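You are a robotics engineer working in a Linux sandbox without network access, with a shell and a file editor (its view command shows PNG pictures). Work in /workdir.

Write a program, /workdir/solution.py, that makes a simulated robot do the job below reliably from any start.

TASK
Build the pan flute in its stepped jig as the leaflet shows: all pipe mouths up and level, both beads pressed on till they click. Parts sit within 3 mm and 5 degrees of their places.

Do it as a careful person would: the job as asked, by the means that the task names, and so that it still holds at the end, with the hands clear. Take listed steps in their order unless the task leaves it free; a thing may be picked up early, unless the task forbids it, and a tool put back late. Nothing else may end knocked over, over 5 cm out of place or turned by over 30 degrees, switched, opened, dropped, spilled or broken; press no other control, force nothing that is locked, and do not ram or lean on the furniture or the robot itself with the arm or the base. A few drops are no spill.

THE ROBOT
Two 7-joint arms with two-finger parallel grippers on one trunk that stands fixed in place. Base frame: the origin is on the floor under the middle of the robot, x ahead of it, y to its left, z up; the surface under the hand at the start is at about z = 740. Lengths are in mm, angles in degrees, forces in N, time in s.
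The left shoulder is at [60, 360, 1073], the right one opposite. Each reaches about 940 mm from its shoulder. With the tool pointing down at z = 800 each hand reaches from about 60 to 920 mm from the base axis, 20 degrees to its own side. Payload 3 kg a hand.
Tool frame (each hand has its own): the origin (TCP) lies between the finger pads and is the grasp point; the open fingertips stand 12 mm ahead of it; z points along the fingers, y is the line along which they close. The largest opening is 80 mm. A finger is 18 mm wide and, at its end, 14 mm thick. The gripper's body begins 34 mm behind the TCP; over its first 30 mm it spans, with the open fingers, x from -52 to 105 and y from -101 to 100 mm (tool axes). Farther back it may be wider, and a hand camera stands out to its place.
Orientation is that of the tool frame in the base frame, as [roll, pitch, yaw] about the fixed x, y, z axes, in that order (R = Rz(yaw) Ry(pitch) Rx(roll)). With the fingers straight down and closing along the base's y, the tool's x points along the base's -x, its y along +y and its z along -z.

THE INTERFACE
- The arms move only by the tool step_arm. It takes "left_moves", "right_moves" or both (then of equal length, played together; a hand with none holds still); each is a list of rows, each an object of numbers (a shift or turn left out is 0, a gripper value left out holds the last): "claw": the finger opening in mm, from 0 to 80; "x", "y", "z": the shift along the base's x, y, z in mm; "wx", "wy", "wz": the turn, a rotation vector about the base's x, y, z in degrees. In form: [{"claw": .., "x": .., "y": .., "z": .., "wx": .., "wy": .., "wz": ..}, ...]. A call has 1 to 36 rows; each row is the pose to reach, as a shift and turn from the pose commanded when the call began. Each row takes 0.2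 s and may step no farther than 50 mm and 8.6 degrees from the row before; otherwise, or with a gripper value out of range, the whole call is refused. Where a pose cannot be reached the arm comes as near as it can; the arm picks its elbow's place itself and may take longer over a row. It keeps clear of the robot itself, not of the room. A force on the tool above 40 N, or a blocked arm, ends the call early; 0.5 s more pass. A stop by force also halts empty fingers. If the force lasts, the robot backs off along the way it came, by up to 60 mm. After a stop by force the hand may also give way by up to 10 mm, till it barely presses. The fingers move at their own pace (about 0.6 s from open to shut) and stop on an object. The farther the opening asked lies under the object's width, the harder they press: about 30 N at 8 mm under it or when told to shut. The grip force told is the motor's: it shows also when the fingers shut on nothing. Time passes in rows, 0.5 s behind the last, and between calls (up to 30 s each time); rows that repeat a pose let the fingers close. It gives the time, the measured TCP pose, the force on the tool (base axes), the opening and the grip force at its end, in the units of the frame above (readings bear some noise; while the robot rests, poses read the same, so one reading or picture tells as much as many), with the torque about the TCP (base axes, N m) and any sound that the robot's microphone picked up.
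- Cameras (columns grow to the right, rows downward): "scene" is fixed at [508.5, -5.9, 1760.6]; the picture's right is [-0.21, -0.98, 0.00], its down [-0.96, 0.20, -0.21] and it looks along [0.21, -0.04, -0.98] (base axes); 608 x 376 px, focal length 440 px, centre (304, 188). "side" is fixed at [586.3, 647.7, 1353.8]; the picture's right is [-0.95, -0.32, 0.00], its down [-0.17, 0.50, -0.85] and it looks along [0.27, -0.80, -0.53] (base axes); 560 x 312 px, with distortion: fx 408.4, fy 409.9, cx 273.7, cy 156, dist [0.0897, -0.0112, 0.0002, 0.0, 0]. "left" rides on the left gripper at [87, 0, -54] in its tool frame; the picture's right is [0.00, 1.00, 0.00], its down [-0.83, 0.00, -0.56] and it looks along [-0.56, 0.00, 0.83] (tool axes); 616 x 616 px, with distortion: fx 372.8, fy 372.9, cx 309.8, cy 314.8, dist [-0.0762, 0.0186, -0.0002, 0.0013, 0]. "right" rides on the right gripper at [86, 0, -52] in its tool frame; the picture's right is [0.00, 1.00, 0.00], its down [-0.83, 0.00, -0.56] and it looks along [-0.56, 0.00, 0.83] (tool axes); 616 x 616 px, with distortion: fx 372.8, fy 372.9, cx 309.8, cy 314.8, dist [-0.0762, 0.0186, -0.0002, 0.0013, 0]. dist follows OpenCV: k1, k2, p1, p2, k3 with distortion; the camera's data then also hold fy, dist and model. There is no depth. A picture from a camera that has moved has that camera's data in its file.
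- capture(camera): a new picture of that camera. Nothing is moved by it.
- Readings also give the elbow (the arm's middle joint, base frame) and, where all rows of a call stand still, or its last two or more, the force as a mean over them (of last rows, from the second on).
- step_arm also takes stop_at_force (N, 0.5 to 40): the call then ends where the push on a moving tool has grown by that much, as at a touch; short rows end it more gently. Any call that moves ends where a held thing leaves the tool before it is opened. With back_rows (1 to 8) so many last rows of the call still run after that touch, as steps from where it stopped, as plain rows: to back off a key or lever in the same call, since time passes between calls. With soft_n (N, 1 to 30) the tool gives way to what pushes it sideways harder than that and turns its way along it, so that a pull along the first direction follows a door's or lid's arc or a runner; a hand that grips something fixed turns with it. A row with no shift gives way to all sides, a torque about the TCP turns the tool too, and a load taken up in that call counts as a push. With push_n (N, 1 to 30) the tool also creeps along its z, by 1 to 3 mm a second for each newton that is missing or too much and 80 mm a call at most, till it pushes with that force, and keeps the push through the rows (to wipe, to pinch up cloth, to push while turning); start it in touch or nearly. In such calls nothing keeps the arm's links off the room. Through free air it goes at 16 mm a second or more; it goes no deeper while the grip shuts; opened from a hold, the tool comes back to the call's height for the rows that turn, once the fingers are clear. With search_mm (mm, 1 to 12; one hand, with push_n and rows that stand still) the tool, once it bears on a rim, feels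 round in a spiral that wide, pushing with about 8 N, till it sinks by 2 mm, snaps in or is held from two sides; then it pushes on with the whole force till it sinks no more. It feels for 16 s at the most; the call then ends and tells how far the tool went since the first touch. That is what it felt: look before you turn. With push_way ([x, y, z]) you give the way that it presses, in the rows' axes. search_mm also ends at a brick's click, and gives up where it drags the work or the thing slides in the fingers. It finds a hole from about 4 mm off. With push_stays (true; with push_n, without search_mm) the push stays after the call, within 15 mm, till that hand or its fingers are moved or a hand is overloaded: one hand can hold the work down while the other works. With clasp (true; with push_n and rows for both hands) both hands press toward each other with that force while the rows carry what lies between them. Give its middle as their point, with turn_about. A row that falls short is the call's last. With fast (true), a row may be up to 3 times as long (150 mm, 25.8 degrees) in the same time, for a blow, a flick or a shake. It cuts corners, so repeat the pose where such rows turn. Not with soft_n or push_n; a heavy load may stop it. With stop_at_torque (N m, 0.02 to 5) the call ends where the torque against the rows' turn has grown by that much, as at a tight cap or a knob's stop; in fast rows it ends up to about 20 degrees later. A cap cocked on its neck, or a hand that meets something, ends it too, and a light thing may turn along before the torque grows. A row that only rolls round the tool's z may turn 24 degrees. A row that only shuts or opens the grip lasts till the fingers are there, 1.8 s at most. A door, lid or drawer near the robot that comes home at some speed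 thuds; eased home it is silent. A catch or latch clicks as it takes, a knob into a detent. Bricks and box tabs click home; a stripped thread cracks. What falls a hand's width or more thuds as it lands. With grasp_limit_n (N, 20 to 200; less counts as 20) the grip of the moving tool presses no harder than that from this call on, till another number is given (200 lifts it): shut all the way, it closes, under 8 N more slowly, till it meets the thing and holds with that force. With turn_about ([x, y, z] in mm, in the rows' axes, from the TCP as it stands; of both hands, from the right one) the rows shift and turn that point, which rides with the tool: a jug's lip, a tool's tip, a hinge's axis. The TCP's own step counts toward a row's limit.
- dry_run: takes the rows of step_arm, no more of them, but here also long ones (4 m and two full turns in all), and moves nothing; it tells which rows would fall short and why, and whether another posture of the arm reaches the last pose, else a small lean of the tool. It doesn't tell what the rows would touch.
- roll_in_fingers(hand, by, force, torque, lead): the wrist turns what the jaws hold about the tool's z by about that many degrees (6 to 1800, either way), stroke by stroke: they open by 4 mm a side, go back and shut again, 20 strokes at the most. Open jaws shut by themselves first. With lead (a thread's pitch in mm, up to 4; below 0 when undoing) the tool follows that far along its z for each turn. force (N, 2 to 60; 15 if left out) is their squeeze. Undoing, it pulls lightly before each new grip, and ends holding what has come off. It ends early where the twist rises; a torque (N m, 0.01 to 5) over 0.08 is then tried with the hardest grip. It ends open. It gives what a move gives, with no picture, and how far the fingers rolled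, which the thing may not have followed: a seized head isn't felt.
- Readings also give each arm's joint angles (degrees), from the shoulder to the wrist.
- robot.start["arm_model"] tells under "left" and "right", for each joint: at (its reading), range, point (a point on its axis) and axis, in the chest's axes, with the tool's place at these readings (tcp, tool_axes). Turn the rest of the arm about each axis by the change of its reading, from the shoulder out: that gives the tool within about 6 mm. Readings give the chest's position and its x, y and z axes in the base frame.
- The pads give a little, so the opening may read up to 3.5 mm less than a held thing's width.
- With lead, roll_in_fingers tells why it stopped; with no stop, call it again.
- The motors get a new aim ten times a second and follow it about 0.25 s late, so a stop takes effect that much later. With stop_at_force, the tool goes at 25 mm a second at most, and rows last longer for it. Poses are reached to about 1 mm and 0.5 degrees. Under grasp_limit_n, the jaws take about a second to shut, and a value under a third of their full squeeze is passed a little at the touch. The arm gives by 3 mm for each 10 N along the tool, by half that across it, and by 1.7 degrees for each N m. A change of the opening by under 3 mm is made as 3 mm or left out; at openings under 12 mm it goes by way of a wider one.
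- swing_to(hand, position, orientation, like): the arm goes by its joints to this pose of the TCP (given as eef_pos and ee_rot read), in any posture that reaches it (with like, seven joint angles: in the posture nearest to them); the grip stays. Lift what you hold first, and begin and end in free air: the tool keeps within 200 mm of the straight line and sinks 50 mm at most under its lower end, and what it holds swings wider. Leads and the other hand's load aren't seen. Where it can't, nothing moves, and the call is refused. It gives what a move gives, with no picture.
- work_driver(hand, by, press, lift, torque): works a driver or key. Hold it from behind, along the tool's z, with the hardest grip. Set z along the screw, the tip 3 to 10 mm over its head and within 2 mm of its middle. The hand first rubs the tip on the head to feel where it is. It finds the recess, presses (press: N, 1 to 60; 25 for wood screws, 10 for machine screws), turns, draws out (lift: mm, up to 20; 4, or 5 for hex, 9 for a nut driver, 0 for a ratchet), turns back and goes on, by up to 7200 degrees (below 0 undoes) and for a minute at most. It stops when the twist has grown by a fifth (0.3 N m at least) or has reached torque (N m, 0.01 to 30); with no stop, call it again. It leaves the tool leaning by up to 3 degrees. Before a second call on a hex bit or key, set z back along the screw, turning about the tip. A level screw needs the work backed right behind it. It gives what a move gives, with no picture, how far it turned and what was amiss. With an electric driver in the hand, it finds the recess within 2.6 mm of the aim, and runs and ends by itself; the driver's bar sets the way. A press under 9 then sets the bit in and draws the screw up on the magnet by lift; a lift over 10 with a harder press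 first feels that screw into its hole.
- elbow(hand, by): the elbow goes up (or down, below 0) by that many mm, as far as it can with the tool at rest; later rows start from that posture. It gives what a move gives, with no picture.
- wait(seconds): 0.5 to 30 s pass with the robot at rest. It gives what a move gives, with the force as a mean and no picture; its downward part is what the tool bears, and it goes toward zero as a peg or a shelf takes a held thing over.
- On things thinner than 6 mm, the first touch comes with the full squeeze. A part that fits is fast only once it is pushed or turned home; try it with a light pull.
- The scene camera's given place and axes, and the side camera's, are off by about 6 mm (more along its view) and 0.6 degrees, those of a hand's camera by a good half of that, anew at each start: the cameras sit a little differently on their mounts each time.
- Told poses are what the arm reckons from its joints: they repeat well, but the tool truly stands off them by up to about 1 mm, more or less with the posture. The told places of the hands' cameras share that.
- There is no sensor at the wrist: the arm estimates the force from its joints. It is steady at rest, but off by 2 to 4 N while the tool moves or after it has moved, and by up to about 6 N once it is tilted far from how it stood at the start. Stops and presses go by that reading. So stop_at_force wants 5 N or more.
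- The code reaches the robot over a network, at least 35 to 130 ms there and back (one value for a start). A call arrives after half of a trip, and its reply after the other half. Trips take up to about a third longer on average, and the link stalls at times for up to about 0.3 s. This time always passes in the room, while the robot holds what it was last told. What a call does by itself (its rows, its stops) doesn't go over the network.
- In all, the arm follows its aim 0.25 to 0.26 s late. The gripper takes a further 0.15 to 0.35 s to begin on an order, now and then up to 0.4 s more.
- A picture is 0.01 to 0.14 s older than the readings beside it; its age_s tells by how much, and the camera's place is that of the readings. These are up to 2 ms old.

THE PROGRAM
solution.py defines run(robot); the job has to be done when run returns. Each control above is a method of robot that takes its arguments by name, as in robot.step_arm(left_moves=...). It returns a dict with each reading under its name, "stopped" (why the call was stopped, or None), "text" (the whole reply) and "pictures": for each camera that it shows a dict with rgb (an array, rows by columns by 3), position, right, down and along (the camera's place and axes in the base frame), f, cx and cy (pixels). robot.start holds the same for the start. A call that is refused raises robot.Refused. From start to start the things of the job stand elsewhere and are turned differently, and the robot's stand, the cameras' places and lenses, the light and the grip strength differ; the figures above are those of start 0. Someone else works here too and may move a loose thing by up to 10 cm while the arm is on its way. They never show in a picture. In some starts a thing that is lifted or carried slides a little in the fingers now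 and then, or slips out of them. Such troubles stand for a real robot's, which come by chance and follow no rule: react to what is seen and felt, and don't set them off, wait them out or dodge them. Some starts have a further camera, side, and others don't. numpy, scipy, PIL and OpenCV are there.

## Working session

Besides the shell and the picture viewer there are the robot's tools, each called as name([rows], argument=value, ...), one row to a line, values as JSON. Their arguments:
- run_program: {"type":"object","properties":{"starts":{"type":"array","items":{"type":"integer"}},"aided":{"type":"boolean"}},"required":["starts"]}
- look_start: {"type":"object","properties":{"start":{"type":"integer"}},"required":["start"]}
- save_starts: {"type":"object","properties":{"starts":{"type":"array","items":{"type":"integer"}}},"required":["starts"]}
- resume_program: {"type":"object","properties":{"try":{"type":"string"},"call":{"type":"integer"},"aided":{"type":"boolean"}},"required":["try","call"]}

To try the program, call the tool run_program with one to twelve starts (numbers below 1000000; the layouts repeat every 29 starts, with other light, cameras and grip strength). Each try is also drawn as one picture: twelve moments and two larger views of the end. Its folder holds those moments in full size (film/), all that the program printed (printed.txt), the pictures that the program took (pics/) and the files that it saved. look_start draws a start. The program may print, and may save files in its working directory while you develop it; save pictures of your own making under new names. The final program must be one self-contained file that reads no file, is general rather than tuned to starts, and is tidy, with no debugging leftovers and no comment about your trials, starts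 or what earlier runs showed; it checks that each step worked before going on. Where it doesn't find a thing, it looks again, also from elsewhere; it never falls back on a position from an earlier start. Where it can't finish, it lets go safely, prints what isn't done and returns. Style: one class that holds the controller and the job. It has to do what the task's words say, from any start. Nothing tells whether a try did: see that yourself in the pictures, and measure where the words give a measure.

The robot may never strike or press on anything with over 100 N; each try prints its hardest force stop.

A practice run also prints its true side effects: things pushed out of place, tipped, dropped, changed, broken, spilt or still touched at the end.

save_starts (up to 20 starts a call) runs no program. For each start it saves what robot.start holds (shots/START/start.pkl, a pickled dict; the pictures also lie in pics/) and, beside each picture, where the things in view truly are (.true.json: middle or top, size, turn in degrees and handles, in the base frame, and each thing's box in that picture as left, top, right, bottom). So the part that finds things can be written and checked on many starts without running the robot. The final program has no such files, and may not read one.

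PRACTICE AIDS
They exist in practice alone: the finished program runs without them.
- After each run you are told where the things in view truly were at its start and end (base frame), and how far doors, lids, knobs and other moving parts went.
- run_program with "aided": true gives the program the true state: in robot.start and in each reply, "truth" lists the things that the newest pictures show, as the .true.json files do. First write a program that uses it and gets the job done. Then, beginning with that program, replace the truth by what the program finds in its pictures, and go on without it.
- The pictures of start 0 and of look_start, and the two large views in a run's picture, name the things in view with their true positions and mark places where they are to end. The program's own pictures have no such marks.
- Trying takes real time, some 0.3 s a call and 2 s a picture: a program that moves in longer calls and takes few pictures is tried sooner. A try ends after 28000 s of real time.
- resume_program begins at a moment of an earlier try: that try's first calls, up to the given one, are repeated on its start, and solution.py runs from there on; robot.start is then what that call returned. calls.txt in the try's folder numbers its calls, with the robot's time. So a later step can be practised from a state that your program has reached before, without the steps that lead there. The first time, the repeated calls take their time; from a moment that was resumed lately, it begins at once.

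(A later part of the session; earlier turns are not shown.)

```bash
cd /workdir; cat dev/src/30_edges.py dev/src/40_search.py dev/src/50_arm.py
```

```text
# ---------------------------------------------------------------- fitting shapes to pictures

NUDGES = [from_twist(0.01 * axis) for axis in np.eye(6)]


def make_view(picture):
    """A picture with its lens, its told place and its gradients."""
    axes = Rotation.from_matrix(np.array([picture['right'], picture['down'], picture['along']]).T).as_matrix()
    rgb = np.asarray(picture['rgb'], np.float32)
    smooth = cv2.GaussianBlur(rgb, (0, 0), 0.7)
    return SimpleNamespace(
        rgb=rgb, pose=frame(picture['position'], axes), solids=[], tint=None,
        focal=np.array([picture['f'], picture.get('fy', picture['f'])]),
        centre=np.array([picture['cx'], picture['cy']]), dist=np.array(picture.get('dist', np.zeros(5)), float),
        along_u=cv2.Scharr(smooth, -1, 1, 0, scale=1 / 32), along_v=cv2.Scharr(smooth, -1, 0, 1, scale=1 / 32))


def project(view, points):
    """Pixels of points in the base frame; those behind or far beside the camera land outside the picture."""
    local = (points - view.pose[:3, 3]) @ view.pose[:3, :3]
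    x, y = local[..., 0] / np.maximum(local[..., 2], 1e-3), local[..., 1] / np.maximum(local[..., 2], 1e-3)
    r2 = np.minimum(x * x + y * y, 2.5)
    k1, k2, p1, p2, k3 = view.dist
    radial = 1 + r2 * (k1 + r2 * (k2 + r2 * k3))
    bent = np.stack([x * radial + 2 * p1 * x * y + p2 * (r2 + 2 * x * x),
                     y * radial + p1 * (r2 + 2 * y * y) + 2 * p2 * x * y], -1)
    return np.where((r2 < 2.5)[..., None], bent * view.focal + view.centre, -1e3)


def in_picture(view, pixels, border=4):
    return ((pixels > border) & (pixels < np.array(view.rgb.shape[1::-1]) - 1 - border)).all(-1)


def sample(image, pixels):
    return cv2.remap(image, pixels.astype(np.float32), None, cv2.INTER_LINEAR, borderMode=cv2.BORDER_REPLICATE)


def outline(shape, eye):
    """The shape's edge samples as seen from the eye (in the shape's frame), with the flanks of its round parts."""
    rows = [shape.edges]
    for x, y, radius, z0, z1 in shape.flanks:
        way = eye[:2] - (x, y)
        if np.hypot(*way) > 1.3 * radius:
            for side in (-1, 1):
                angle = np.arctan2(way[1], way[0]) + side * np.arccos(radius / np.hypot(*way))
                out = np.array([np.cos(angle), np.sin(angle), 0])
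                foot = (x, y, 0) + radius * out
                rows.append(line(foot + (0, 0, z0), foot + (0, 0, z1), out, spacing=shape.spacing))
    edges = np.concatenate(rows)
    sight = unit(eye - edges[:, :3])
    return edges[(sight * edges[:, 9:12]).sum(1) >= edges[:, 12]]


def edge_evidence(view, shape, pose, pivot, others, spread):
    """Looks across each visible edge of the shape for steps in colour, as far as the pose may be off."""
    eye = view.pose[:3, 3]
    edges = outline(shape, place(inverse(pose), eye))
    points = place(pose, edges[:, :3])
    pixels = project(view, points)
    tangent = project(view, place(pose, edges[:, :3] + 0.1 * edges[:, 3:6])) - pixels
    seen = in_picture(view, pixels) & (np.linalg.norm(tangent, axis=1) > 5 / np.linalg.norm(points - eye, axis=1))
    seen[seen] = ~hidden(moved(shape.solids, pose) + others + view.solids,
                         place(pose, edges[seen, :3] + edges[seen, 6:9]), eye)
    if seen.sum() < 4:
        return None
    edges, pixels, tangent = edges[seen], pixels[seen], unit(tangent[seen])
    normal = tangent[:, ::-1] * (1, -1)
    nudged = np.stack([place(pose @ pivot @ step @ inverse(pivot), edges[:, :3]) for step in NUDGES], 1)
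    slope = ((project(view, nudged) - pixels[:, None]) * normal[:, None]).sum(2) / 0.01
    reach = int(np.clip(2.5 * np.linalg.norm(slope * spread, axis=1).max() + 4, 5, 60))
    steps = np.arange(-reach, reach + 0.25, 0.5)
    track = pixels[:, None] + steps[None, :, None] * normal[:, None]
    du, dv = (sum(sample(g, track + k * tangent[:, None]) for k in (-1.2, 0, 1.2)) / 3 for g in (view.along_u, view.along_v))
    across = np.linalg.norm(du * normal[:, :1, None] + dv * normal[:, 1:, None], axis=2)
    askew = np.linalg.norm(du * tangent[:, :1, None] + dv * tangent[:, 1:, None], axis=2)
    before, here, after = across[:, :-2], across[:, 1:-1], across[:, 2:]
    clean = np.maximum(here - 1.5 * askew[:, 1:-1] - 1.5, 0)
    strength = np.where((here > before) & (here >= after) & in_picture(view, track[:, 1:-1], 2), clean / (clean + 9), 0)
    offset = steps[1:-1] + 0.25 * (after - before) / np.maximum(2 * here - before - after, 1e-6)
    best = np.argsort(-strength, axis=1)[:, :8]
    pad = ((0, 0), (0, 8 - best.shape[1]))
    return SimpleNamespace(slope=slope, pixels=pixels, normal=normal, edges=edges,
                           offset=np.pad(np.take_along_axis(offset, best, 1), pad),
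                           strength=np.pad(np.take_along_axis(strength, best, 1), pad))


def settle(evidence, twist, prior, spread, widths):
    """Pulls the edges onto the nearest colour steps. Gives the twist, its score and its information matrix."""
    slope, offset, strength = evidence
    for width in widths:
        miss = offset - (slope @ twist)[:, None]
        pull = strength * np.exp(-0.5 * (miss / width) ** 2)
        total = pull.sum(1)
        weight = total / (total + 0.15) * strength.max(1) / (EDGE_NOISE ** 2 + 0.3 * width ** 2)
        information = slope.T @ (slope * weight[:, None])
        aim = (pull * miss).sum(1) / (total + 1e-9)
        twist = twist + np.linalg.solve(information + np.diag(spread ** -2.0),
                                        slope.T @ (weight * aim) + (prior - twist) / spread ** 2)
    return twist, pull.max(1).sum() - 0.5 * (((twist - prior) / spread) ** 2).sum(), information


def fit(views, shape, guess, spread, others=(), pivot=np.eye(4)):
    """The pose near the guess at which the shape's edges match best. spread: mm and degrees in the pivot's frame."""
    spread, others, pose = np.array(spread, float), list(others), guess
    result = SimpleNamespace(pose=guess, support=0.0, count=0, information=np.zeros((6, 6)))
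    for stage in range(3):
        found = [edge_evidence(v, shape, pose, pivot, others, spread * (stage == 0)) for v in views]
        found = [e for e in found if e is not None]
        if not found:
            return result
        evidence = [np.concatenate([getattr(e, key) for e in found]) for key in ('slope', 'offset', 'strength')]
        slope, offset, strength = evidence
        prior = to_twist(inverse(pose @ pivot) @ guess @ pivot)
        if stage == 0:
            width = np.clip(np.sqrt(((slope * spread) ** 2).sum(1).mean()) / 5, 1.0, 3.0)
            table = (strength[:, None] * np.exp(-0.5 * ((offset[:, None] - np.arange(-64, 65)[:, None]) / width) ** 2)).max(2)
            trials = np.r_[np.zeros((1, 6)), np.random.default_rng(0).normal(size=(3000, 6))] * spread
            scores = table[np.arange(len(slope)), np.clip(np.rint(trials @ slope.T).astype(int) + 64, 0, 128)].sum(1)
            starts, widths = trials[np.r_[0, np.argsort(-scores)[:10]]], np.geomspace(1.3 * width, 0.9, 8)
        else:
            starts, widths = np.zeros((1, 6)), np.geomspace(1.2, 0.7, 5)
        twist, _, information = max((settle(evidence, t, prior, spread, widths) for t in starts), key=lambda r: r[1])
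        pose = pose @ pivot @ from_twist(twist) @ inverse(pivot)
    hit = (strength * (abs(offset - (slope @ twist)[:, None]) < 1.2)).max(1)
    return SimpleNamespace(pose=pose, support=float(np.minimum(hit / 0.35, 1).mean()), count=len(hit), information=information)


# ---------------------------------------------------------------- searching pictures by colour

def log_colours(rgb):
    logs = np.log(rgb + 8.0)
    return np.stack([logs.mean(-1), logs[..., 0] - logs[..., 1], logs[..., 2] - logs[..., 1]], -1)


def tint(view):
    """The picture's colours against those of the table top in it."""
    if view.tint is None:
        colours = log_colours(cv2.GaussianBlur(view.rgb, (0, 0), 0.8))
        pixels = colours[::4, ::4].reshape(-1, 3)
        pixels = pixels[pixels[:, 0] > np.percentile(pixels[:, 0], 25)]
        wood = np.array([0.31, -0.36])
        for width in (0.12, 0.1, 0.08, 0.06, 0.05, 0.05):
            weight = np.exp(-0.5 * (((pixels[:, 1:] - wood) / width) ** 2).sum(1)) + 1e-12
            wood = weight @ pixels[:, 1:] / weight.sum()
        view.tint = (colours - np.r_[weight @ pixels[:, 0] / weight.sum(), wood]).astype(np.float32)
    return view.tint


def likeness(colours, name):
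    wanted = np.array(COLOURS[name], np.float32)
    return 1 / (1 + (((colours - wanted[:3]) / wanted[3:]) ** 2).sum(-1) / 6) ** 2


def resemblance(views, marks, pose, others):
    """How well the colours at the marks agree with a thing at this pose, up to 1."""
    score = 0.0
    for name, weight, points in marks:
        points, values = place(pose, points), []
        for view in views:
            pixels = project(view, points)
            seen = in_picture(view, pixels, 1) & ~hidden(others + view.solids, points, view.pose[:3, 3])
            values += list(likeness(sample(tint(view), pixels[None])[0], name)[seen])
        score += weight * (np.mean(values) if values else 0.25)
    return score / sum(weight for _, weight, _ in marks if weight > 0)


def search(views, marks, centre, radius, yaws, cell=3.0, others=(), base=TABLE, count=1):
    """Slides the marks over the table around the centre. Gives the best places as (score up to 1, pose)."""
    extent = int(max(np.hypot(*points[:, :2].T).max() for _, _, points in marks) / cell) + 2
    size = 2 * int(radius / cell) + 1
    line_of_cells = (np.arange(size + 2 * extent) - size // 2 - extent) * cell
    ground = np.stack(np.meshgrid(line_of_cells + centre[0], line_of_cells + centre[1], indexing='ij'), -1)
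    layers = {}
    for z in {round(z) for _, _, points in marks for z in points[:, 2]}:
        cells = np.concatenate([ground, np.full(ground.shape[:2] + (1,), base + z)], -1)
        names = {name for name, _, points in marks if (points[:, 2].round() == z).any()}
        sums, seen_by = dict.fromkeys(names, 0.0), 0.0
        for view in views:
            pixels = project(view, cells)
            seen = in_picture(view, pixels, 1)
            seen[seen] = ~hidden(list(others) + view.solids, cells[seen], view.pose[:3, 3])
            colours, seen_by = sample(tint(view), pixels), seen_by + seen
            for name in names:
                sums[name] = sums[name] + seen * likeness(colours, name)
        for name in names:
            layers[name, z] = np.where(seen_by > 0, sums[name] / np.maximum(seen_by, 1), 0.25).astype(np.float32)
    best, best_yaw = np.full((size, size), -9.0, np.float32), np.zeros((size, size))
    for yaw in yaws:
        score = np.zeros((size, size), np.float32)
        for name, weight, points in marks:
            for (i, j), z in zip(np.rint(place(turn('z', yaw), points)[:, :2] / cell).astype(int) + extent, points[:, 2]):
                score += np.float32(weight / len(points)) * layers[name, round(z)][i:i + size, j:j + size]
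        best_yaw[score > best] = yaw
        best = np.maximum(best, score)
    best /= sum(weight for _, weight, _ in marks if weight > 0)
    places, inner = [], ground[extent:extent + size, extent:extent + size]
    for _ in range(count):
        at = np.unravel_index(best.argmax(), best.shape)
        places.append((float(best[at]), shift(*inner[at], base) @ turn('z', best_yaw[at])))
        best[np.linalg.norm(inner - inner[at], axis=-1) < max(16, 0.7 * extent * cell)] = -9
    return places


# ---------------------------------------------------------------- the arm's geometry

def tool_axes(yaw, tilt=0.0):
    """Fingers down, camera looking toward yaw; a positive tilt points the fingers that way too."""
    return turn('z', yaw) @ turn('y', -tilt) @ np.diag([-1.0, 1.0, -1.0, 1.0])


def chain(arm, joints):
    """For rows of joint angles: each joint's point and axis, and the tool's pose."""
    axes, origin = np.tile(np.eye(3), (len(joints), 1, 1)), np.zeros((len(joints), 3))
    points, ways = [], []
    for k in range(7):
        points.append(axes @ arm.points[k] + origin)
        ways.append(axes @ arm.axes[k])
        cross = np.cross(np.eye(3), arm.axes[k])
        angle = np.radians(joints[:, k] - arm.at[k])[:, None, None]
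        axes = axes @ (np.eye(3) + np.sin(angle) * cross + (1 - np.cos(angle)) * cross @ cross)
        origin = points[k] - axes @ arm.points[k]
    link = np.tile(np.eye(4), (len(joints), 1, 1))
    link[:, :3, :3], link[:, :3, 3] = axes, origin
    return np.stack(points, 1), np.stack(ways, 1), link @ arm.tool


def solve_joints(arm, poses):
    """Joint angles with the elbow up for each pose, and a cost of that posture (infinite where out of reach)."""
    poses = np.reshape(poses, (-1, 4, 4))
    joints = np.tile(REST, (len(poses), 1))
    out = poses[:, :2, 3] - arm.points[0][:2]
    joints[:, 0] = np.degrees(np.arctan2(out[:, 1], out[:, 0])) * arm.axes[0][2]
    _, ways, tool = chain(arm, joints)
    spin = np.arctan2((np.cross(tool[:, :3, 1], poses[:, :3, 1]) * ways[:, 6]).sum(1), (tool[:, :3, 1] * poses[:, :3, 1]).sum(1))
    middle = arm.limits[6].mean()
    joints[:, 6] = middle + wrap(np.degrees(spin) - middle)
    for step in range(22):
        points, ways, tool = chain(arm, joints)
        error = np.c_[poses[:, :3, 3] - tool[:, :3, 3],
                      200 * Rotation.from_matrix(poses[:, :3, :3] @ tool[:, :3, :3].transpose(0, 2, 1)).as_rotvec()]
        jacobian = np.concatenate([np.cross(ways, tool[:, None, :3, 3] - points), 200 * ways], 2)
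        drift = np.radians(REST - joints) * (0.1, 0, 0.3, 0, 0.1, 0, 0) * (step < 14)
        wanted = error - (drift[:, None] @ jacobian)[:, 0]
        damping = 4 + 0.05 * (error ** 2).sum(1)[:, None, None]
        change = jacobian @ np.linalg.solve(jacobian.transpose(0, 2, 1) @ jacobian + damping * np.eye(6), wanted[..., None])
        joints = joints + np.clip(np.degrees(change[..., 0] + drift), -20, 20)
        joints[:, 3] = np.maximum(joints[:, 3], STRETCHED)
    room = np.minimum(joints - arm.limits[:, 0], arm.limits[:, 1] - joints)
    room[:, 3] = arm.limits[3, 1] - joints[:, 3]
    cost = (np.maximum(35 - room, 0) ** 2).sum(1) / 200 + np.maximum(62 - joints[:, 3], 0) ** 2 / 150
    cost += (joints[:, 4] / 80) ** 2 + ((joints[:, 6] - middle) / 250) ** 2
    return joints, np.where((np.linalg.norm(error, axis=1) < 0.5) & (room.min(1) > 6), cost, np.inf)


def link_points(arm, joints):
    """Points along the middle of the upper arm, the forearm and the wrist."""
    knots = chain(arm, joints[None])[0][0, [1, 3, 5, 6]]
    return np.concatenate([np.linspace(a, b, n) for a, b, n in zip(knots, knots[1:], (6, 10, 3))])


@lru_cache(maxsize=None)
def hand_skin(gap):
    """Points on the fingers, and on the rest of the hand."""
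    solids = hand_solids(gap)
    return skin(solids[:6], 5.0), np.r_[skin(solids[6:-2], 11.0), skin(solids[-2:], 24.0)]


def gap_to(solids, points, far=30.0):
    """The least distance between the points and the solids, if under far."""
    if not solids:
        return far
    poses = np.array([s.pose for s in solids])
    spans = (abs(poses[:, :3, :3]) @ np.array([s.half for s in solids])[..., None])[..., 0]
    apart = np.maximum(poses[:, :3, 3] - spans - points.max(0), points.min(0) - poses[:, :3, 3] - spans).max(1)
    for k in np.argsort(apart):
        if apart[k] >= far:
            break
        near = points[(abs(points - poses[k, :3, 3]) < spans[k] + max(far, 0)).all(1)]
        if len(near):
            far = min(far, distance_to(solids[k:k + 1], near).min())
    return far


def crowding(arm, pose, joints, gap, solids):
    """A cost for how near the hand and the arm come to the solids and the table; infinite where they would touch."""
    fingers, body = (place(pose, points) for points in hand_skin(gap))
    if fingers[:, 2].min() < TABLE + 1.2:
        return np.inf
    cost = 0.0
    for room, least, easy in ((lambda: gap_to(solids, fingers, 6), 1.8, 6),
                              (lambda: min(gap_to(solids, body, 14), body[:, 2].min() - TABLE), 3.5, 14),
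                              (lambda: gap_to(solids, link_points(arm, joints), 100), 72, 100)):
        free = room()
        if free < least:
            return np.inf
        cost += 2 * ((easy - free) / (easy - least)) ** 2 * (free < easy)
    return cost


def cheapest(arm, poses, costs, gap, solids, rise=0.0, bound=np.inf):
    """The cost and the index of the best pose that the arm reaches freely and can rise from, if under the bound."""
    joints, posture = solve_joints(arm, np.r_[poses, shift(z=rise) @ poses] if rise else poses)
    costs, best = costs + posture.reshape(-1, len(poses)).max(0), None
    for k in np.argsort(costs):
        if costs[k] >= bound:
            break
        total = costs[k] + crowding(arm, poses[k], joints[k], gap, solids)
        if total < bound:
            bound, best = total, k
    return (np.inf, None) if best is None else (bound, best)


def stroke(arm, start, end, speed):
    """Rows of joint angles that ease from one posture to another."""
    share = np.linspace(0, 1, 40)
    poses = chain(arm, start + share[:, None] * (end - start))[2]
    turned = np.degrees(Rotation.from_matrix(poses[1:, :3, :3] @ poses[:-1, :3, :3].transpose(0, 2, 1)).magnitude())
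    effort = np.r_[0, np.cumsum(np.maximum(np.linalg.norm(np.diff(poses[:, :3, 3], axis=0), axis=1) / speed, turned / 8))]
    count = int(effort[-1]) + 3
    pace = np.minimum(np.minimum(np.arange(1, count + 1), np.arange(count, 0, -1)), 3)
    return start + np.interp(np.cumsum(pace) / pace.sum() * effort[-1], effort, share)[:, None] * (end - start)


def route(arm, start, goal, points, solids, speed):
    """Tool poses from the posture start to the goal that keep the points (tool frame) clear, or None."""
    def room(pose, joints):
        world = place(pose, points)
        return min(gap_to(solids, world), world[:, 2].min() - TABLE, gap_to(solids, link_points(arm, joints), 100) - 68)

    def raised(pose, height):
        back = unit((arm.points[0] - pose[:3, 3]) * (1, 1, 0))
        poses = [frame(k * back + max(height - pose[2, 3], 0) * UP) @ pose for k in range(0, 240, 30)]
        joints, costs = solve_joints(arm, poses)
        return joints[np.argmin(costs + np.arange(len(poses)))]

    here, end = chain(arm, start[None])[2][0], solve_joints(arm, goal)[0][0]
    ends = [(here, room(here, start)), (goal, room(goal, end))]
    best, best_margin = None, -np.inf
    for lift in (None, 0, 40, 90, 150, 220, 300):
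        vias = [] if lift is None else [raised(pose, max(here[2, 3], goal[2, 3]) + lift) for pose in (here, goal)]
        knots = [start] + vias + [end]
        path = np.concatenate([stroke(arm, a, b, speed) for a, b in zip(knots, knots[1:]) if abs(a - b).max() > 0.05] + [[end]])
        fine = np.linspace(np.r_[[start], path[:-1]], path, 4)[1:].reshape(-1, 7)
        margin = np.inf
        for pose, joints in zip(chain(arm, fine)[2], fine):
            wanted = min([25] + [free + 0.2 * np.linalg.norm(pose[:3, 3] - at[:3, 3]) for at, free in ends])
            free = room(pose, joints)
            margin = min(margin, free - wanted if free > min(3, wanted - 1.5) else -np.inf)
            if margin <= best_margin:
                break
        if margin > best_margin:
            best, best_margin = path, margin
        if best_margin > -2.5:
            break
    return None if best is None else chain(arm, best)[2]


def make_arm(start, name):
    model = start['arm_model'][name]
    chest = frame(start['chest position'], np.array(start['chest axes']).T)
    tool = frame(model['tcp'], Rotation.from_matrix(np.array(model['tool_axes']).T).as_matrix())
    return SimpleNamespace(name=name, at=np.array(model['at']), limits=np.array(model['range']), tool=chest @ tool,
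                           points=place(chest, model['point']), axes=unit(np.array(model['axis']) @ chest[:3, :3].T),
                           mount=np.eye(4), calibrated=False, parked=False, held=None, grip=None)
```

```bash
cd /workdir; cat dev/src/60_parts.py dev/src/70_job.py
```

```text
# ---------------------------------------------------------------- the parts and how they are held

def make_thing(name, shape, yaws, base=0.0, kind=None, **more):
    return SimpleNamespace(name=name, shape=shape, yaws=yaws, base=base, kind=kind, pose=None, **more)


def tip_depth(tilt):
    """How far the fingertips reach below the tool's origin."""
    return 12 * np.cos(np.radians(tilt)) + 9 * abs(np.sin(np.radians(tilt)))


def make_parts():
    """The parts in the leaflet's order. seat: the place in the jig; entry: the height over it where the part is free;
    turns: the turns that leave it the same; grips: costs and tool poses in the part's frame."""
    half_turns = np.array([np.eye(4), turn('z', 180)])
    any_turns = np.array([turn('z', angle) for angle in range(0, 360, 10)])

    def part(name, kind, shape, seat, entry, width, grips, **more):
        turns, yaws = (half_turns, range(0, 180, 2)) if kind == 'bar' else (any_turns, [0])
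        grips = [(cost, grip) for cost, grip in grips if gap_to(shape.solids, place(grip, hand_skin(width)[1])) > 4]
        return make_thing(name, shape, yaws, kind=kind, seat=seat, entry=entry, width=width, turns=turns, done=False, lost=False,
                          grips=sorted(grips, key=lambda grip: grip[0]), **more)

    bar_grips = [(abs(tilt) / 15 + (x / 35) ** 2, shift(x, 0, tip_depth(tilt) + 2) @ tool_axes(0, tilt))
                 for tilt in TILTS for x in (0, -21, 21, -42, 42, -58, 58)]
    bead_grips = [(abs(tilt) / 15, shift(z=tip_depth(tilt) + 3) @ tool_axes(0, tilt)) for tilt in TILTS]
    parts = [part('pegged bar', 'bar', bar_shape(True), shift(z=POST), 16, 28, bar_grips)]
    for x, length, colour in zip(HOLES, PIPE_LENGTHS, PIPE_COLOURS):
        grips = [(abs(tilt) / 15 + (16 - depth) / 5, shift(z=length - depth) @ tool_axes(0, tilt))
                 for tilt in TILTS for depth in (16, 9, 3)]
        parts.append(part(f'{colour} pipe', 'pipe', pipe_shape(length, colour), shift(x, 0, MOUTH - length),
                          POST + BAR + 10 - MOUTH + length, 16, grips, base=5.0))
    parts.append(part('upper bar', 'bar', bar_shape(False), shift(z=POST + COLLAR), MOUTH + 10 - POST - COLLAR, 28, bar_grips))
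    return parts + [part(f'{order} bead', 'bead', bead_shape(), shift(x, 0, POST + COLLAR + BAR), 22, 19, bead_grips)
                    for order, x in zip(('first', 'second'), PEGS)]


def solve_mount(sightings, jig, jig_spread):
    """The hand camera's true place against its told one, and the jig's pose, from several sightings of the jig."""
    floor = np.diag(np.array([0.4, 0.4, 0.4, 0.08, 0.08, 0.08]) ** 2)
    weights = [np.linalg.cholesky(np.linalg.inv(np.linalg.inv(s.information + 1e-3 * np.eye(6)) + floor)).T for s in sightings]

    def misses(x):
        mount, pose = from_twist(x[:6]), jig @ from_twist(x[6:])
        return np.concatenate([w @ to_twist(inverse(pose) @ s.told @ mount @ s.seen) for s, w in zip(sightings, weights)]
                              + [x[:6] / (4, 4, 5, 0.4, 0.4, 0.4), x[6:] / jig_spread])

    x = least_squares(misses, np.zeros(12), loss='soft_l1', f_scale=2.5).x
    return from_twist(x[:6]), jig @ from_twist(x[6:])


def upright(pose, height):
    return shift(pose[0, 3], pose[1, 3], height) @ turn('z', heading(pose))


def lean(pose):
    return np.degrees(np.arccos(np.clip(pose[2, 2], -1, 1)))


def offset(part, pose, wanted):
    """How far (mm) and by how much (degrees) the part at this pose is off the wanted one."""
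    between = inverse(wanted) @ pose
    middle = part.shape.solids[0].pose[:3, 3]
    angle = max(lean(between), abs(wrap(2 * heading(between))) / 2 * (part.kind == 'bar'))
    return np.linalg.norm(place(pose, middle) - place(wanted, middle)), angle


class FluteBuilder:
    """Drives the two arms and builds the flute. A step that goes wrong raises RuntimeError."""

    def __init__(self, robot):
        self.robot, self.readings = robot, robot.start
        self.arms = [make_arm(robot.start, name) for name in ('left', 'right')]
        for arm in self.arms:
            arm.camera = inverse(self.pose(arm)) @ make_view(robot.start['pictures'][arm.name]).pose
        self.jig = make_thing('jig', jig_shape(), range(0, 360, 3))
        self.rack = make_thing('rack', rack_shape(), range(0, 180, 3))
        self.parts, self.leaflets = make_parts(), []
        self.unseen = [box(250, 1400, -900, 900, TABLE, TABLE + 280)]

    # ------------------------------------------------------------ moving

    def pose(self, arm):
        angles = self.readings[f'{arm.name}_ee_rot']
        return frame(self.readings[f'{arm.name}_eef_pos'], Rotation.from_euler('xyz', angles, degrees=True).as_matrix())

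    def gap(self, arm):
        return self.readings[f'{arm.name}_finger_gap']

    def solids(self, *without):
        """The solids of all things whose place is known, but for those named and those in a hand."""
        skip = list(without) + [arm.held for arm in self.arms]
        return [s for thing in [self.jig, self.rack] + self.leaflets + self.parts
                if thing.pose is not None and not any(thing is other for other in skip)
                for s in moved(thing.shape.solids, thing.pose)]

    def play(self, arm, poses, claw=None, **options):
        """Runs the tool through the poses, one a row. Tells why it stopped early, if it did."""
        for first in range(0, len(poses), 36):
            here, rows = self.pose(arm), []
            for pose in poses[first:first + 36]:
                twist = np.r_[pose[:3, 3] - here[:3, 3], to_twist(pose @ inverse(here))[3:]]
                rows.append(dict(zip(('x', 'y', 'z', 'wx', 'wy', 'wz'), twist.tolist())))
            if claw is not None:
                rows[0]['claw'] = float(claw)
            self.readings = self.robot.step_arm(**{f'{arm.name}_moves': rows}, **options)
            if self.readings['stopped']:
                return self.readings['stopped']
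        return None

    def glide(self, arm, goal, speed=20.0, **options):
        """Moves the tool on a straight line, by speed mm a row."""
        here = self.pose(arm)
        twist = to_twist(inverse(here) @ goal)
        count = int(max(np.linalg.norm(twist[:3]) / speed, np.linalg.norm(twist[3:]) / 4)) + 1
        return self.play(arm, [here @ from_twist(twist * (k + 1) / count) for k in range(count)], **options)

    def rise(self, arm, height, **options):
        return self.glide(arm, shift(z=height) @ self.pose(arm), **options)

    def set_gap(self, arm, gap):
        return self.play(arm, [self.pose(arm)] * 3, claw=gap)

    def travel(self, arm, goal, claw=None):
        """Takes the hand to the goal on a way that is clear of all known things."""
        arm.parked = False
        points = list(hand_skin(round(max(self.gap(arm), claw or 0))))
        if arm.held:
            points.append(place(arm.grip, skin(arm.held.shape.solids, 5.0)))
        start = np.array(self.readings[f'{arm.name}_joint angles'])
        path = route(arm, start, goal, np.concatenate(points), self.solids() + self.unseen, 36 if arm.held else 46)
        if path is None:
            raise RuntimeError('no clear way for the hand')
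        error = self.pose(arm)[:3, 3] - chain(arm, start[None])[2][0, :3, 3]
        path[:, :3, 3] += np.linspace(1, 0, len(path))[:, None] * error
        stopped = self.play(arm, path, claw)
        if stopped:
            raise RuntimeError(stopped)
        if self.readings[f'{arm.name}_elbow'][2] < chain(arm, solve_joints(arm, goal)[0])[0][0, 3, 2] - 40:
            self.readings = self.robot.elbow(hand=arm.name, by=300)
        miss = to_twist(inverse(self.pose(arm)) @ goal)
        if np.linalg.norm(miss[:3]) > 6 or np.linalg.norm(miss[3:]) > 2:
            raise RuntimeError('the hand fell short')

    def park(self, arm):
        side = np.sign(arm.points[0][1])
        self.travel(arm, shift(400, side * 500, 1190) @ tool_axes(side * 20))
        arm.parked = True

    def aim(self, arm, point, distance, yaw, tilt, without=()):
        """Points the hand's camera at the point, from as near to the wanted side as it can."""
        eye = place(arm.camera, (0, 0, distance))
        options = [(y, t) for y in range(-180, 180, 15) for t in range(-40, 31, 10)]
        poses = np.array([frame(point) @ tool_axes(y, t) @ frame(-eye) for y, t in options])
        screens = self.solids(*without)
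        costs = [abs(wrap(y - yaw)) / 20 + abs(t - tilt) / 12
                 + 15 * hidden(screens, np.array([point]), (pose @ arm.camera)[:3, 3])[0] for (y, t), pose in zip(options, poses)]
        _, best = cheapest(arm, poses, np.array(costs), 80, self.solids() + self.unseen)
        if best is None:
            return False
        self.travel(arm, poses[best])
        return True

    # ------------------------------------------------------------ seeing

    def look(self, arm):
        view = make_view(self.robot.capture(camera=arm.name)['pictures'][arm.name])
        view.told = self.pose(arm) @ arm.camera
        view.pose = view.told @ arm.mount
        view.solids = moved([Solid(s.pose, s.half + 1, s.round) for s in hand_solids(self.gap(arm))[:7]], self.pose(arm))
        return view

    def bearing(self, arm, point):
        way = point - arm.points[0]
        return np.degrees(np.arctan2(way[1], way[0]))

    def find_jig(self):
        for arm in self.arms:
            self.park(arm)
        view = make_view(self.robot.capture(camera='scene')['pictures']['scene'])
        _, self.jig.pose = search([view], self.jig.shape.marks, (650, 0), 400, self.jig.yaws, 4.0)[0]

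    def calibrate(self, arm):
        """Looks at the jig from several sides to learn how the camera sits on the hand. Gives the views."""
        views, sightings, first = [], [], not any(a.calibrated for a in self.arms)
        known = self.jig.pose
        for yaw, tilt, distance in CALIBRATION_VIEWS:
            middle = place(self.jig.pose, (0, 0, 50))
            if not self.aim(arm, middle, distance, self.bearing(arm, middle) + yaw, tilt, [self.jig]):
                continue
            views.append(self.look(arm))
            guesses = [self.jig.pose]
            if first and not sightings:
                guess = search(views[-1:], self.jig.shape.marks, middle, 60, self.jig.yaws)[0][1]
                guesses = [guess, guess @ turn('z', 180)]
            found = max((fit(views[-1:], self.jig.shape, guess, (5, 5, 5, 0.5, 0.5, 1.5), self.solids(self.jig))
                         for guess in guesses), key=lambda f: f.support)
            if found.support > 0.5 and found.count > 100:
                sightings.append(SimpleNamespace(told=views[-1].told, seen=inverse(views[-1].pose) @ found.pose,
                                                 information=found.information))
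                spread = (30, 30, 0.4, 0.05, 0.05, 5) if first else (0.7, 0.7, 0.4, 0.05, 0.05, 0.1)
                arm.mount, self.jig.pose = solve_mount(sightings, upright(found.pose, TABLE) if first else known, spread)
        if len(sightings) < 3:
            raise RuntimeError('the jig is not in sight')
        for view in views:
            view.pose = view.told @ arm.mount
        arm.calibrated = True
        return views

    def spot(self, thing, views, centre, radius, cell=3.0):
        """Searches the views for the thing around the centre, and notes its pose if it is there."""
        others, best, points = self.solids(thing), 0.0, skin(thing.shape.solids, 5 * cell)
        barred = self.solids(thing, self.rack) if thing.kind == 'pipe' else others
        for _, guess in search(views, thing.shape.marks, centre, radius, thing.yaws, cell, others, TABLE + thing.base, 4):
            found = fit(views, thing.shape, guess, (cell, cell, 0.4, 0.1, 0.1, 2), others)
            colour = resemblance(views, thing.shape.marks, found.pose, others)
            if (found.count >= 20 and found.support > 0.55 and colour > 0.42 and found.support * colour > max(best, 0.3)
                    and gap_to(barred, place(found.pose, points)) > -4):
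                best, thing.pose = found.support * colour, found.pose
        return best > 0

    def survey(self):
        self.find_jig()
        arm = min(self.arms, key=lambda a: np.linalg.norm(a.points[0] - self.jig.pose[:3, 3]))
        views, middle = self.calibrate(arm), self.jig.pose[:3, 3]
        for _ in range(2):
            leaflet = make_thing('leaflet', leaflet_shape(), range(0, 360, 4))
            if self.spot(leaflet, views, middle, 750, 8.0):
                self.leaflets.append(leaflet)
        self.spot(self.rack, views, middle, 420, 4.0)
        for part in self.parts:
            if part.kind == 'pipe':
                self.spot(part, views, self.rack.pose[:3, 3], 100, 2.0)
            else:
                self.spot(part, views, middle, 450)
        self.unseen = []

    def seek(self, part):
        """Looks for a lost part from several sides: where it was last, then all round the jig."""
        last, middle, views = part.pose[:3, 3] * (1, 1, 0) + TABLE * UP, self.jig.pose[:3, 3], []
        arm = min(self.arms, key=lambda a: a.parked)
        for point, distance, yaw in [(last, 330, yaw) for yaw in (0, 80, -80)] + [(middle, 480, yaw) for yaw in (0, 90, -90)]:
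            if self.aim(arm, point + 20 * UP, distance, self.bearing(arm, point) + yaw, -20, [part]):
                views.append(self.look(arm))
                if self.spot(part, views, point, distance - 120):
                    part.lost = False
                    return
        raise RuntimeError(f'the {part.name} is nowhere to be seen')

    def confirm(self, part, view, spread=2.0):
        """Measures the resting part anew. Gives None if the view doesn't show its place, else whether it is there."""
        others = self.solids(part)
        found = fit([view], part.shape, part.pose, (spread, spread, 0.7, 0.4, 0.4, 0.6 * spread), others, part.shape.solids[0].pose)
        if found.count < 20:
            return None
        if found.support < 0.55 or resemblance([view], part.shape.marks, found.pose, others) < 0.3:
            return False
        part.pose = found.pose
        return True

    def inspect(self, arm, view):
        """Measures how the held part sits in the fingers."""
        part, tool = arm.held, self.pose(arm)
        fits = [fit([view], part.shape, tool @ arm.grip, spread, self.solids(), inverse(arm.grip))
                for spread in ((1.2, 0.8, 1.2, 0.8, 1.5, 0.8), (4, 1, 4, 1.5, 6, 1.5))]
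        found = fits[1] if fits[1].support > fits[0].support + 0.03 else fits[0]
        if abs(self.gap(arm) - part.width) > 5 or found.support < 0.5:
            raise RuntimeError(f'the {part.name} is not in the fingers as it was')
        arm.grip = inverse(tool) @ found.pose

    def sight_jig(self, view):
        """Measures the jig, with what is seated in it, as this view has it."""
        things = [self.jig] + [part for part in self.parts if part.done]
        whole = joined([thing.shape for thing in things], [inverse(self.jig.pose) @ thing.pose for thing in things])
        held = [s for arm in self.arms if arm.held for s in moved(arm.held.shape.solids, self.pose(arm) @ arm.grip)]
        found = fit([view], whole, self.jig.pose, (1.2, 1.2, 1.0, 0.12, 0.12, 0.25), self.solids(*things) + held, shift(z=POST))
        if found.count < 60 or found.support < 0.55:
            return False
        change = found.pose @ inverse(self.jig.pose)
        for thing in things:
            thing.pose = change @ thing.pose
        return True

    # ------------------------------------------------------------ handling

    def plan(self, part, goal, entry):
        """The best hand and grasp to take the part from where it is to the goal, or None."""
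        solids, best, free = self.solids(part), SimpleNamespace(cost=np.inf), np.zeros(len(part.turns))
        for arm in sorted(self.arms, key=lambda a: a.parked):
            for cost, grip in part.grips:
                cost += 1.0 * arm.parked + 1.0 * (not arm.calibrated)
                if cost >= best.cost:
                    break
                picks = part.pose @ part.turns @ grip
                more, pick = cheapest(arm, picks, free + cost, part.width + 14, solids, HOVER, best.cost)
                if pick is not None:
                    cost, put = cheapest(arm, goal @ part.turns @ grip, free + more, part.width + 7, solids, entry, best.cost)
                    if put is not None:
                        best = SimpleNamespace(cost=cost, arm=arm, grip=inverse(part.pose) @ picks[pick])
        return best if best.cost < np.inf else None

    def use(self, arm):
        for other in self.arms:
            if other is not arm and not other.parked:
                self.park(other)
        if not arm.calibrated:
            self.set_gap(arm, 80)
            self.calibrate(arm)

    def pick(self, part, plan):
        arm = plan.arm
        self.use(arm)
        self.travel(arm, shift(z=HOVER) @ part.pose @ plan.grip, part.width + 14)
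        view = self.look(arm)
        if self.confirm(part, view) is False:
            part.lost = True
            raise RuntimeError(f'the {part.name} is not where it was')
        grasp = part.pose @ plan.grip
        self.glide(arm, shift(z=HOVER - 10) @ grasp)
        self.glide(arm, grasp, 5, stop_at_force=8)
        if np.linalg.norm(self.pose(arm)[:3, 3] - grasp[:3, 3]) > 2.5:
            raise RuntimeError(f'the hand met something on its way to the {part.name}')
        self.confirm(part, self.look(arm), 1.0)
        self.set_gap(arm, 0)
        if abs(self.gap(arm) - part.width) > 5:
            raise RuntimeError(f'the fingers missed the {part.name}')
        arm.held, arm.grip = part, inverse(self.pose(arm)) @ part.pose
        self.rise(arm, HOVER, speed=12)
        self.inspect(arm, self.look(arm))

    def seat(self, arm):
        """Carries the held part to the jig and lowers it into its place."""
        part, solids = arm.held, self.solids()
        tools = part.seat @ part.turns @ inverse(arm.grip)
        _, best = cheapest(arm, self.jig.pose @ tools, np.zeros(len(tools)), part.width + 7, solids, part.entry)
        if best is None:
            raise RuntimeError(f'the hand cannot seat the {part.name} with this grip')
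        seat = part.seat @ part.turns[best]
        beside = np.array([self.jig.pose @ shift(0, y, part.entry) @ tools[best] for y in (-32, 32, 0)])
        _, side = cheapest(arm, beside, np.array([0, 0, 5.0]), part.width, solids)
        self.travel(arm, beside[side])
        for step in range(2):
            view = self.look(arm)
            self.inspect(arm, view)
            self.sight_jig(view)
            goal = self.jig.pose @ seat @ inverse(arm.grip)
            self.glide(arm, shift(z=part.entry - 4 * step) @ goal, 10)
        self.glide(arm, shift(z=-4) @ goal, 4, stop_at_force=9)
        print(part.name, 'short by', (self.pose(arm)[:3, 3] - goal[:3, 3]).round(1))
        if part.kind == 'bead':
            self.glide(arm, shift(z=-12) @ goal, 1.5, stop_at_force=28)
            print(part.name, 'pushed', (self.pose(arm)[:3, 3] - goal[:3, 3]).round(1), self.readings['text'][-200:])
        self.look(arm)
        part.pose = self.pose(arm) @ arm.grip
        self.set_gap(arm, part.width + 7)
        arm.held = None
        self.rise(arm, HOVER, speed=12)
        view = self.look(arm)
        self.sight_jig(view)
        self.confirm(part, view)
        print(part.name, 'off', to_twist(inverse(self.jig.pose @ seat) @ part.pose).round(1))
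        part.done = True

    def build(self):
        self.survey()
        for part in self.parts:
            for _ in range(3):
                if part.lost:
                    self.seek(part)
                plan = self.plan(part, self.jig.pose @ part.seat, part.entry)
                try:
                    self.pick(part, plan)
                    break
                except RuntimeError as e:
                    print(e)
            self.seat(plan.arm)


def run(robot):
    FluteBuilder(robot).build()
```

```bash
cd /workdir; cat dev/hook.py dev/show.py dev/z.py dev/lv.py dev/refit.py dev/r_pipe.py
```

```text
"""Development logging, wrapped round the clean program."""
import pickle, time, os, functools, traceback, numpy as np, cv2
def install(G):
    B=G['FluteBuilder']; LOG=[]; t0=time.time(); VIEWS=[]; G['VIEWS']=VIEWS
    f=open('log.txt','a')
    def log(*a):
        print(f'[{time.time()-t0:5.0f}]',*a,file=f,flush=True)
    G['log']=log
    tw=lambda T:np.array2string(G['to_twist'](T),precision=2,suppress_small=True,max_line_width=200)
    G['tw']=tw
    play=B.play
    def play2(self,arm,poses,claw=None,**o):
        r=play(self,arm,poses,claw,**o); R=self.readings; h=arm.name; p=self.pose(arm); g=poses[-1]
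        e=np.r_[p[:3,3]-g[:3,3],G['to_twist'](p@G['inverse'](g))[3:]]
        txt=R['text'].split('clock')[0].strip().replace('\n',' ')
        extra={k:v for k,v in R.items() if not k.startswith(('left','right','chest')) and k not in('text','stopped','pictures','clock','truth')}
        log(f'  play {h[0]} n={len(poses)} claw={claw} {o or ""} t={R["clock"]} at',p[:3,3].round(1),'err',e.round(1),'F',R[h+'_wrist_force'],'gap',R[h+'_finger_gap'],R[h+'_finger_force'],'q',np.round(R[h+'_joint angles']).astype(int),txt[:300],extra or '')
        return r
    B.play=play2
    look=B.look
    def look2(self,arm):
        v=look(self,arm); v.id=len(VIEWS)
        VIEWS.append(dict(rgb=v.rgb.astype(np.uint8),told=v.told,pose=v.pose,focal=v.focal,centre=v.centre,dist=v.dist,arm=arm.name,tool=self.pose(arm),gap=self.gap(arm),held=arm.held and arm.held.name,grip=arm.grip,
            things={t.name:t.pose for t in [self.jig,self.rack]+self.parts}))
        log(f'  look #{v.id}'); return v
    B.look=look2
    fit=G['fit']
    def fit2(views,shape,guess,spread,others=(),pivot=np.eye(4)):
        t=time.time(); r=fit(views,shape,guess,spread,others,pivot)
        name=getattr(shape,'name','whole')
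        log(f'    fit {name} {[getattr(v,"id","s") for v in views]} sup {r.support:.2f} n {r.count} at',r.pose[:3,3].round(1),round(G['heading'](r.pose),1),'d',tw(G['inverse'](guess@pivot)@r.pose@pivot),f'{time.time()-t:.1f}s')
        for v in views:
            if hasattr(v,'id') and r.count:
                e=G['edge_evidence'](v,shape,r.pose,pivot,list(others),np.zeros(6))
                if e is not None: VIEWS[v.id].setdefault('fits',[]).append((name,r.pose,r.support,e.pixels.astype(np.float32),(e.strength*(abs(e.offset)<1.2)).max(1)>.15))
        return r
    G['fit']=fit2
    def show(a):
        if hasattr(a,'name'): return a.name
        if isinstance(a,np.ndarray): return str((a[:3,3] if a.shape==(4,4) else a).round(1)) if a.size<=16 else '[..]'
        if isinstance(a,(list,tuple)): return '['+','.join(show(x) for x in a[:8])+']'
        if hasattr(a,'id'): return f'#{a.id}'
        return str(a)[:60]
    skip=('play','look','pose','gap','solids','bearing','glide','rise','set_gap','__init__')
    for n,m in list(vars(B).items()):
        if callable(m) and n not in skip and not isinstance(m,staticmethod):
            def w(self,*a,_m=m,_n=n,**k):
                log(_n,*[show(x) for x in a]); t=time.time()
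                try: r=_m(self,*a,**k)
                except RuntimeError as e: log(_n,'RAISED',e); raise
                if r is not None: log(_n,'->',show(r),f'{time.time()-t:.1f}s')
                return r
            setattr(B,n,w)
    def run(robot):
        b=B(robot)
        for t in [b.jig,b.rack]+b.parts: t.shape.name=t.name
        try: b.build()
        except Exception: traceback.print_exc(); log(traceback.format_exc())
        for a in b.arms: log('mount',a.name,tw(a.mount))
        log('jig',tw(b.jig.pose)); print('real',round(time.time()-t0),'clock',b.readings['clock'])
        pickle.dump(dict(views=VIEWS,mount={a.name:a.mount for a in b.arms},jig=b.jig.pose),open('views.pkl','wb'))
    return run
import sys,pickle,numpy as np,cv2
sys.path.insert(0,'/workdir/dev')
from mont import mont
def draw(v,k,sc=1,fits=True):
    im=cv2.resize(v['rgb'],None,fx=sc,fy=sc,interpolation=cv2.INTER_CUBIC) if sc!=1 else v['rgb'].copy()
    last={}
    for f in v.get('fits',[]): last[f[0]]=f
    for name,pose,sup,px,ok in (last.values() if fits else []):
        for p,g in zip(px,ok): cv2.circle(im,tuple(int(a) for a in ((p+.5)*sc-.5)*16),11,(0,255,0) if g else (255,0,0),-1,cv2.LINE_AA,4)
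    cv2.putText(im,f"#{k} {v['arm'][0]}",(5,22),0,.7,(0,255,255),2)
    return im
if __name__=='__main__':
    D=pickle.load(open(f'/workdir/runs/{sys.argv[1]}/views.pkl','rb'))['views']
    idx=[]
    for a in sys.argv[2].split(','):
        idx+= list(range(int(a.split('-')[0]),min(int(a.split('-')[1])+1,len(D)))) if '-' in a else [int(a)]
    sc=float(sys.argv[4]) if len(sys.argv)>4 else 1
    mont([draw(D[i],i,max(sc,1),len(sys.argv)<6) for i in idx],int(sys.argv[3]),'/workdir/v/m.png',min(sc,1))
import sys,pickle; sys.path.insert(0,'/workdir/dev')
from crop import crop; from mont import mont
D=pickle.load(open(f'/workdir/runs/{sys.argv[1]}/views.pkl','rb'))['views']
ims=[]
for a in sys.argv[3:]:
    k,x,y,w=map(int,a.split(',')); ims.append(crop(D[k]['rgb'],x,y,w,w,450/w,0.65))
mont(ims,int(sys.argv[2]),'/workdir/v/m.png')
import sys,glob;sys.path.insert(0,'/workdir/dev')
from flute import *; from tl import *
import t_reach
def P(c,a,z=740): return shift(c[0],c[1],z)@turn('z',a)
def load(run,idx=None):
    D=pickle.load(open(f'/workdir/runs/{run}/views.pkl','rb')); V=[]
    for k,d in enumerate(D['views']):
        if idx is not None and k not in idx: continue
        A=d['pose'][:3,:3]
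        v=make_view(dict(rgb=d['rgb'],position=d['pose'][:3,3],right=A[:,0],down=A[:,1],along=A[:,2],f=d['focal'][0],fy=d['focal'][1],cx=d['centre'][0],cy=d['centre'][1],dist=d['dist']))
        v.told=d['told']; v.pose=v.told@D['mount'][d['arm']]; v.d=d; v.id=k; v.tool=d['tool']
        v.solids=moved([Solid(s.pose,s.half+1,s.round) for s in hand_solids(d['gap'])[:7]],d['tool']); V.append(v)
    return D,V
def true(s):
    th,pipes,rack,jig,leaf=t_reach.layout(s%29)
    g=lambda n:[P(t['centre'],t['yaw']) for t in th if n in t['name']]
    T={'jig':jig,'rack':rack,'pegged bar':g('pegged')[0],'upper bar':g('upper')[0],'first bead':g('bead')[0],'second bead':g('bead')[1]}
    for L,c in zip(PIPE_LENGTHS,PIPE_COLOURS): T[c+' pipe']=pipes[L]
    return T,leaf
def things():
    return [make_thing('jig',jig_shape(),range(0,360,3)),make_thing('rack',rack_shape(),range(0,180,3))]+make_parts()
from lv import *
from mont import mont
def refit(make,G,obs,fixed=(),iters=4,width=2.0):
    """obs: list of (view,args,pose,spread,others,pivot)"""
    keys=[k for k in G if k not in fixed]
    for it in range(iters):
        H=np.eye(len(keys))*1.; b=np.zeros(len(keys)); res=[]
        for v,args,T,sp,o,pv in obs:
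            sh=make(G,*args); r=fit([v],sh,T,sp,o,pv)
            if r.count<20: continue
            e=edge_evidence(v,sh,r.pose,pv,o,np.zeros(6))
            if e is None: continue
            res.append((v.id,r,to_twist(inverse(T@pv)@r.pose@pv),e))
            w=e.strength*np.exp(-.5*(e.offset/(width if it<iters-2 else 1.0))**2); j=w.argmax(1); a=np.arange(len(j)); off=e.offset[a,j]; w=w[a,j]
            eye=place(inverse(r.pose),v.pose[:3,3]); base=outline(sh,eye)
            idx=[np.argmin(abs(base[:,:6]-x[:6]).sum(1)) for x in e.edges]; J=[]
            for key in keys:
                for sg in(1,-1):
                    bb=outline(make({**G,key:G[key]+sg*1e-5},*args),eye)
                    if len(bb)==len(base): break
                J.append(sg*((project(v,place(r.pose,bb[idx,:3]))-e.pixels)*e.normal).sum(1)/1e-5 if len(bb)==len(base) else np.zeros(len(idx)))
            J=np.array(J).T; J[abs(J)>50]=0
            W=np.sqrt(w)[:,None]; A=e.slope*W; Pm=np.diag(np.array(sp,float)**-2.)
            Jw=J*W; y=off*W[:,0]; K=np.linalg.inv(A.T@A+Pm); pr=Pm@to_twist(inverse(r.pose@pv)@T@pv)
            H+=Jw.T@Jw-Jw.T@A@K@A.T@Jw; b+=Jw.T@y-Jw.T@A@K@(A.T@y+pr)
        d=np.linalg.solve(H,b)
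        for k,x in zip(keys,d): G[k]+=x+1e-4
    print({k:round(float(x),2) for k,x in G.items()},'sd',np.sqrt(np.diag(np.linalg.inv(H))).round(2),'sup',np.mean([r[1].support for r in res]).round(3))
    return res
def overlay(v,e,box=None,sc=4):
    px=e.pixels; ok=(e.strength*(abs(e.offset)<1.2)).max(1)>.15
    x0,y0,w=box or (*np.maximum((px.min(0)+px.max(0))/2-np.ptp(px,axis=0).max()/2-8,0).astype(int),int(np.ptp(px,axis=0).max()+16)); sc=600/w
    im=cv2.resize((255*(v.rgb[y0:y0+w,x0:x0+w]/255)**.7).astype(np.uint8),None,fx=sc,fy=sc,interpolation=cv2.INTER_CUBIC)
    for p,g in zip(px,ok): cv2.circle(im,tuple(int(a) for a in ((p-(x0,y0)+.5)*sc-.5)*16),20,(0,255,0) if g else (255,0,0),-1,cv2.LINE_AA,4)
    return im
def scene(v,*skip):
    TH=things(); out=[]
    for t in TH:
        p=v.d['things'][t.name]
        if t.name==v.d['held']: p=v.tool@v.d['grip']
        if p is not None and t.name not in skip: out+=moved(t.shape.solids,p)
    return out
from refit import *
def mk(G,L):
    edges=[circle(0,0,L,G['ro'],(0.6,0.6),count=24),circle(0,0,L,G['ri'],(0,0.6),count=24),circle(0,0,L-G['b'],G['r'],(0.6,0),count=32),circle(0,0,G['f'],G['r'],(0.6,0),count=32),circle(0,0,G['fz'],G['r'],(0.6,0),count=24)]
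    return make_shape([rod(0,0,8,0,L)],edges,[],[(0,0,G['r'],G['fz'],L-1.)],4.0)
D,V=load('010_start9'); obs=[]; LL=dict(zip([c+' pipe' for c in PIPE_COLOURS],PIPE_LENGTHS)); grasp={}
for v in V:
    h=v.d['held']
    for name,pose,sup,_,_ in v.d.get('fits',[])[-2:]:
        if name in LL and not h and v.d['gap']>28 and v.d['gap']<32:
            T=upright(pose,745); obs.append((v,(LL[name],),T,(1,1,.4,.1,.1,.1),scene(v,name),np.eye(4))); grasp[name]=inverse(v.tool)@T
    if h in LL: obs.append((v,(LL[h],),v.tool@grasp[h],(.6,1,.5,.7,.7,.7),scene(v,h),inverse(grasp[h])))
G=dict(ro=7.3,ri=5.6,b=8.5,r=8.,f=7.,fz=1.)
res=refit(mk,G,obs,iters=6)
for (i,r,d,e),o in zip(res,obs):
    v=o[0]
    if v.d['held']: w=fit([v],mk(G,*o[1]),o[2],(4,1,4,1.5,6,1.5),o[4],o[5]); print(i,v.d['held'],round(r.support,2),d.round(1),round(w.support,2),to_twist(inverse(o[2]@o[5])@w.pose@o[5]).round(1))
mont([overlay(V[i],e) for i,r,d,e in res if i in(21,37,42,20,33,49)],3,'v/m.png')
```

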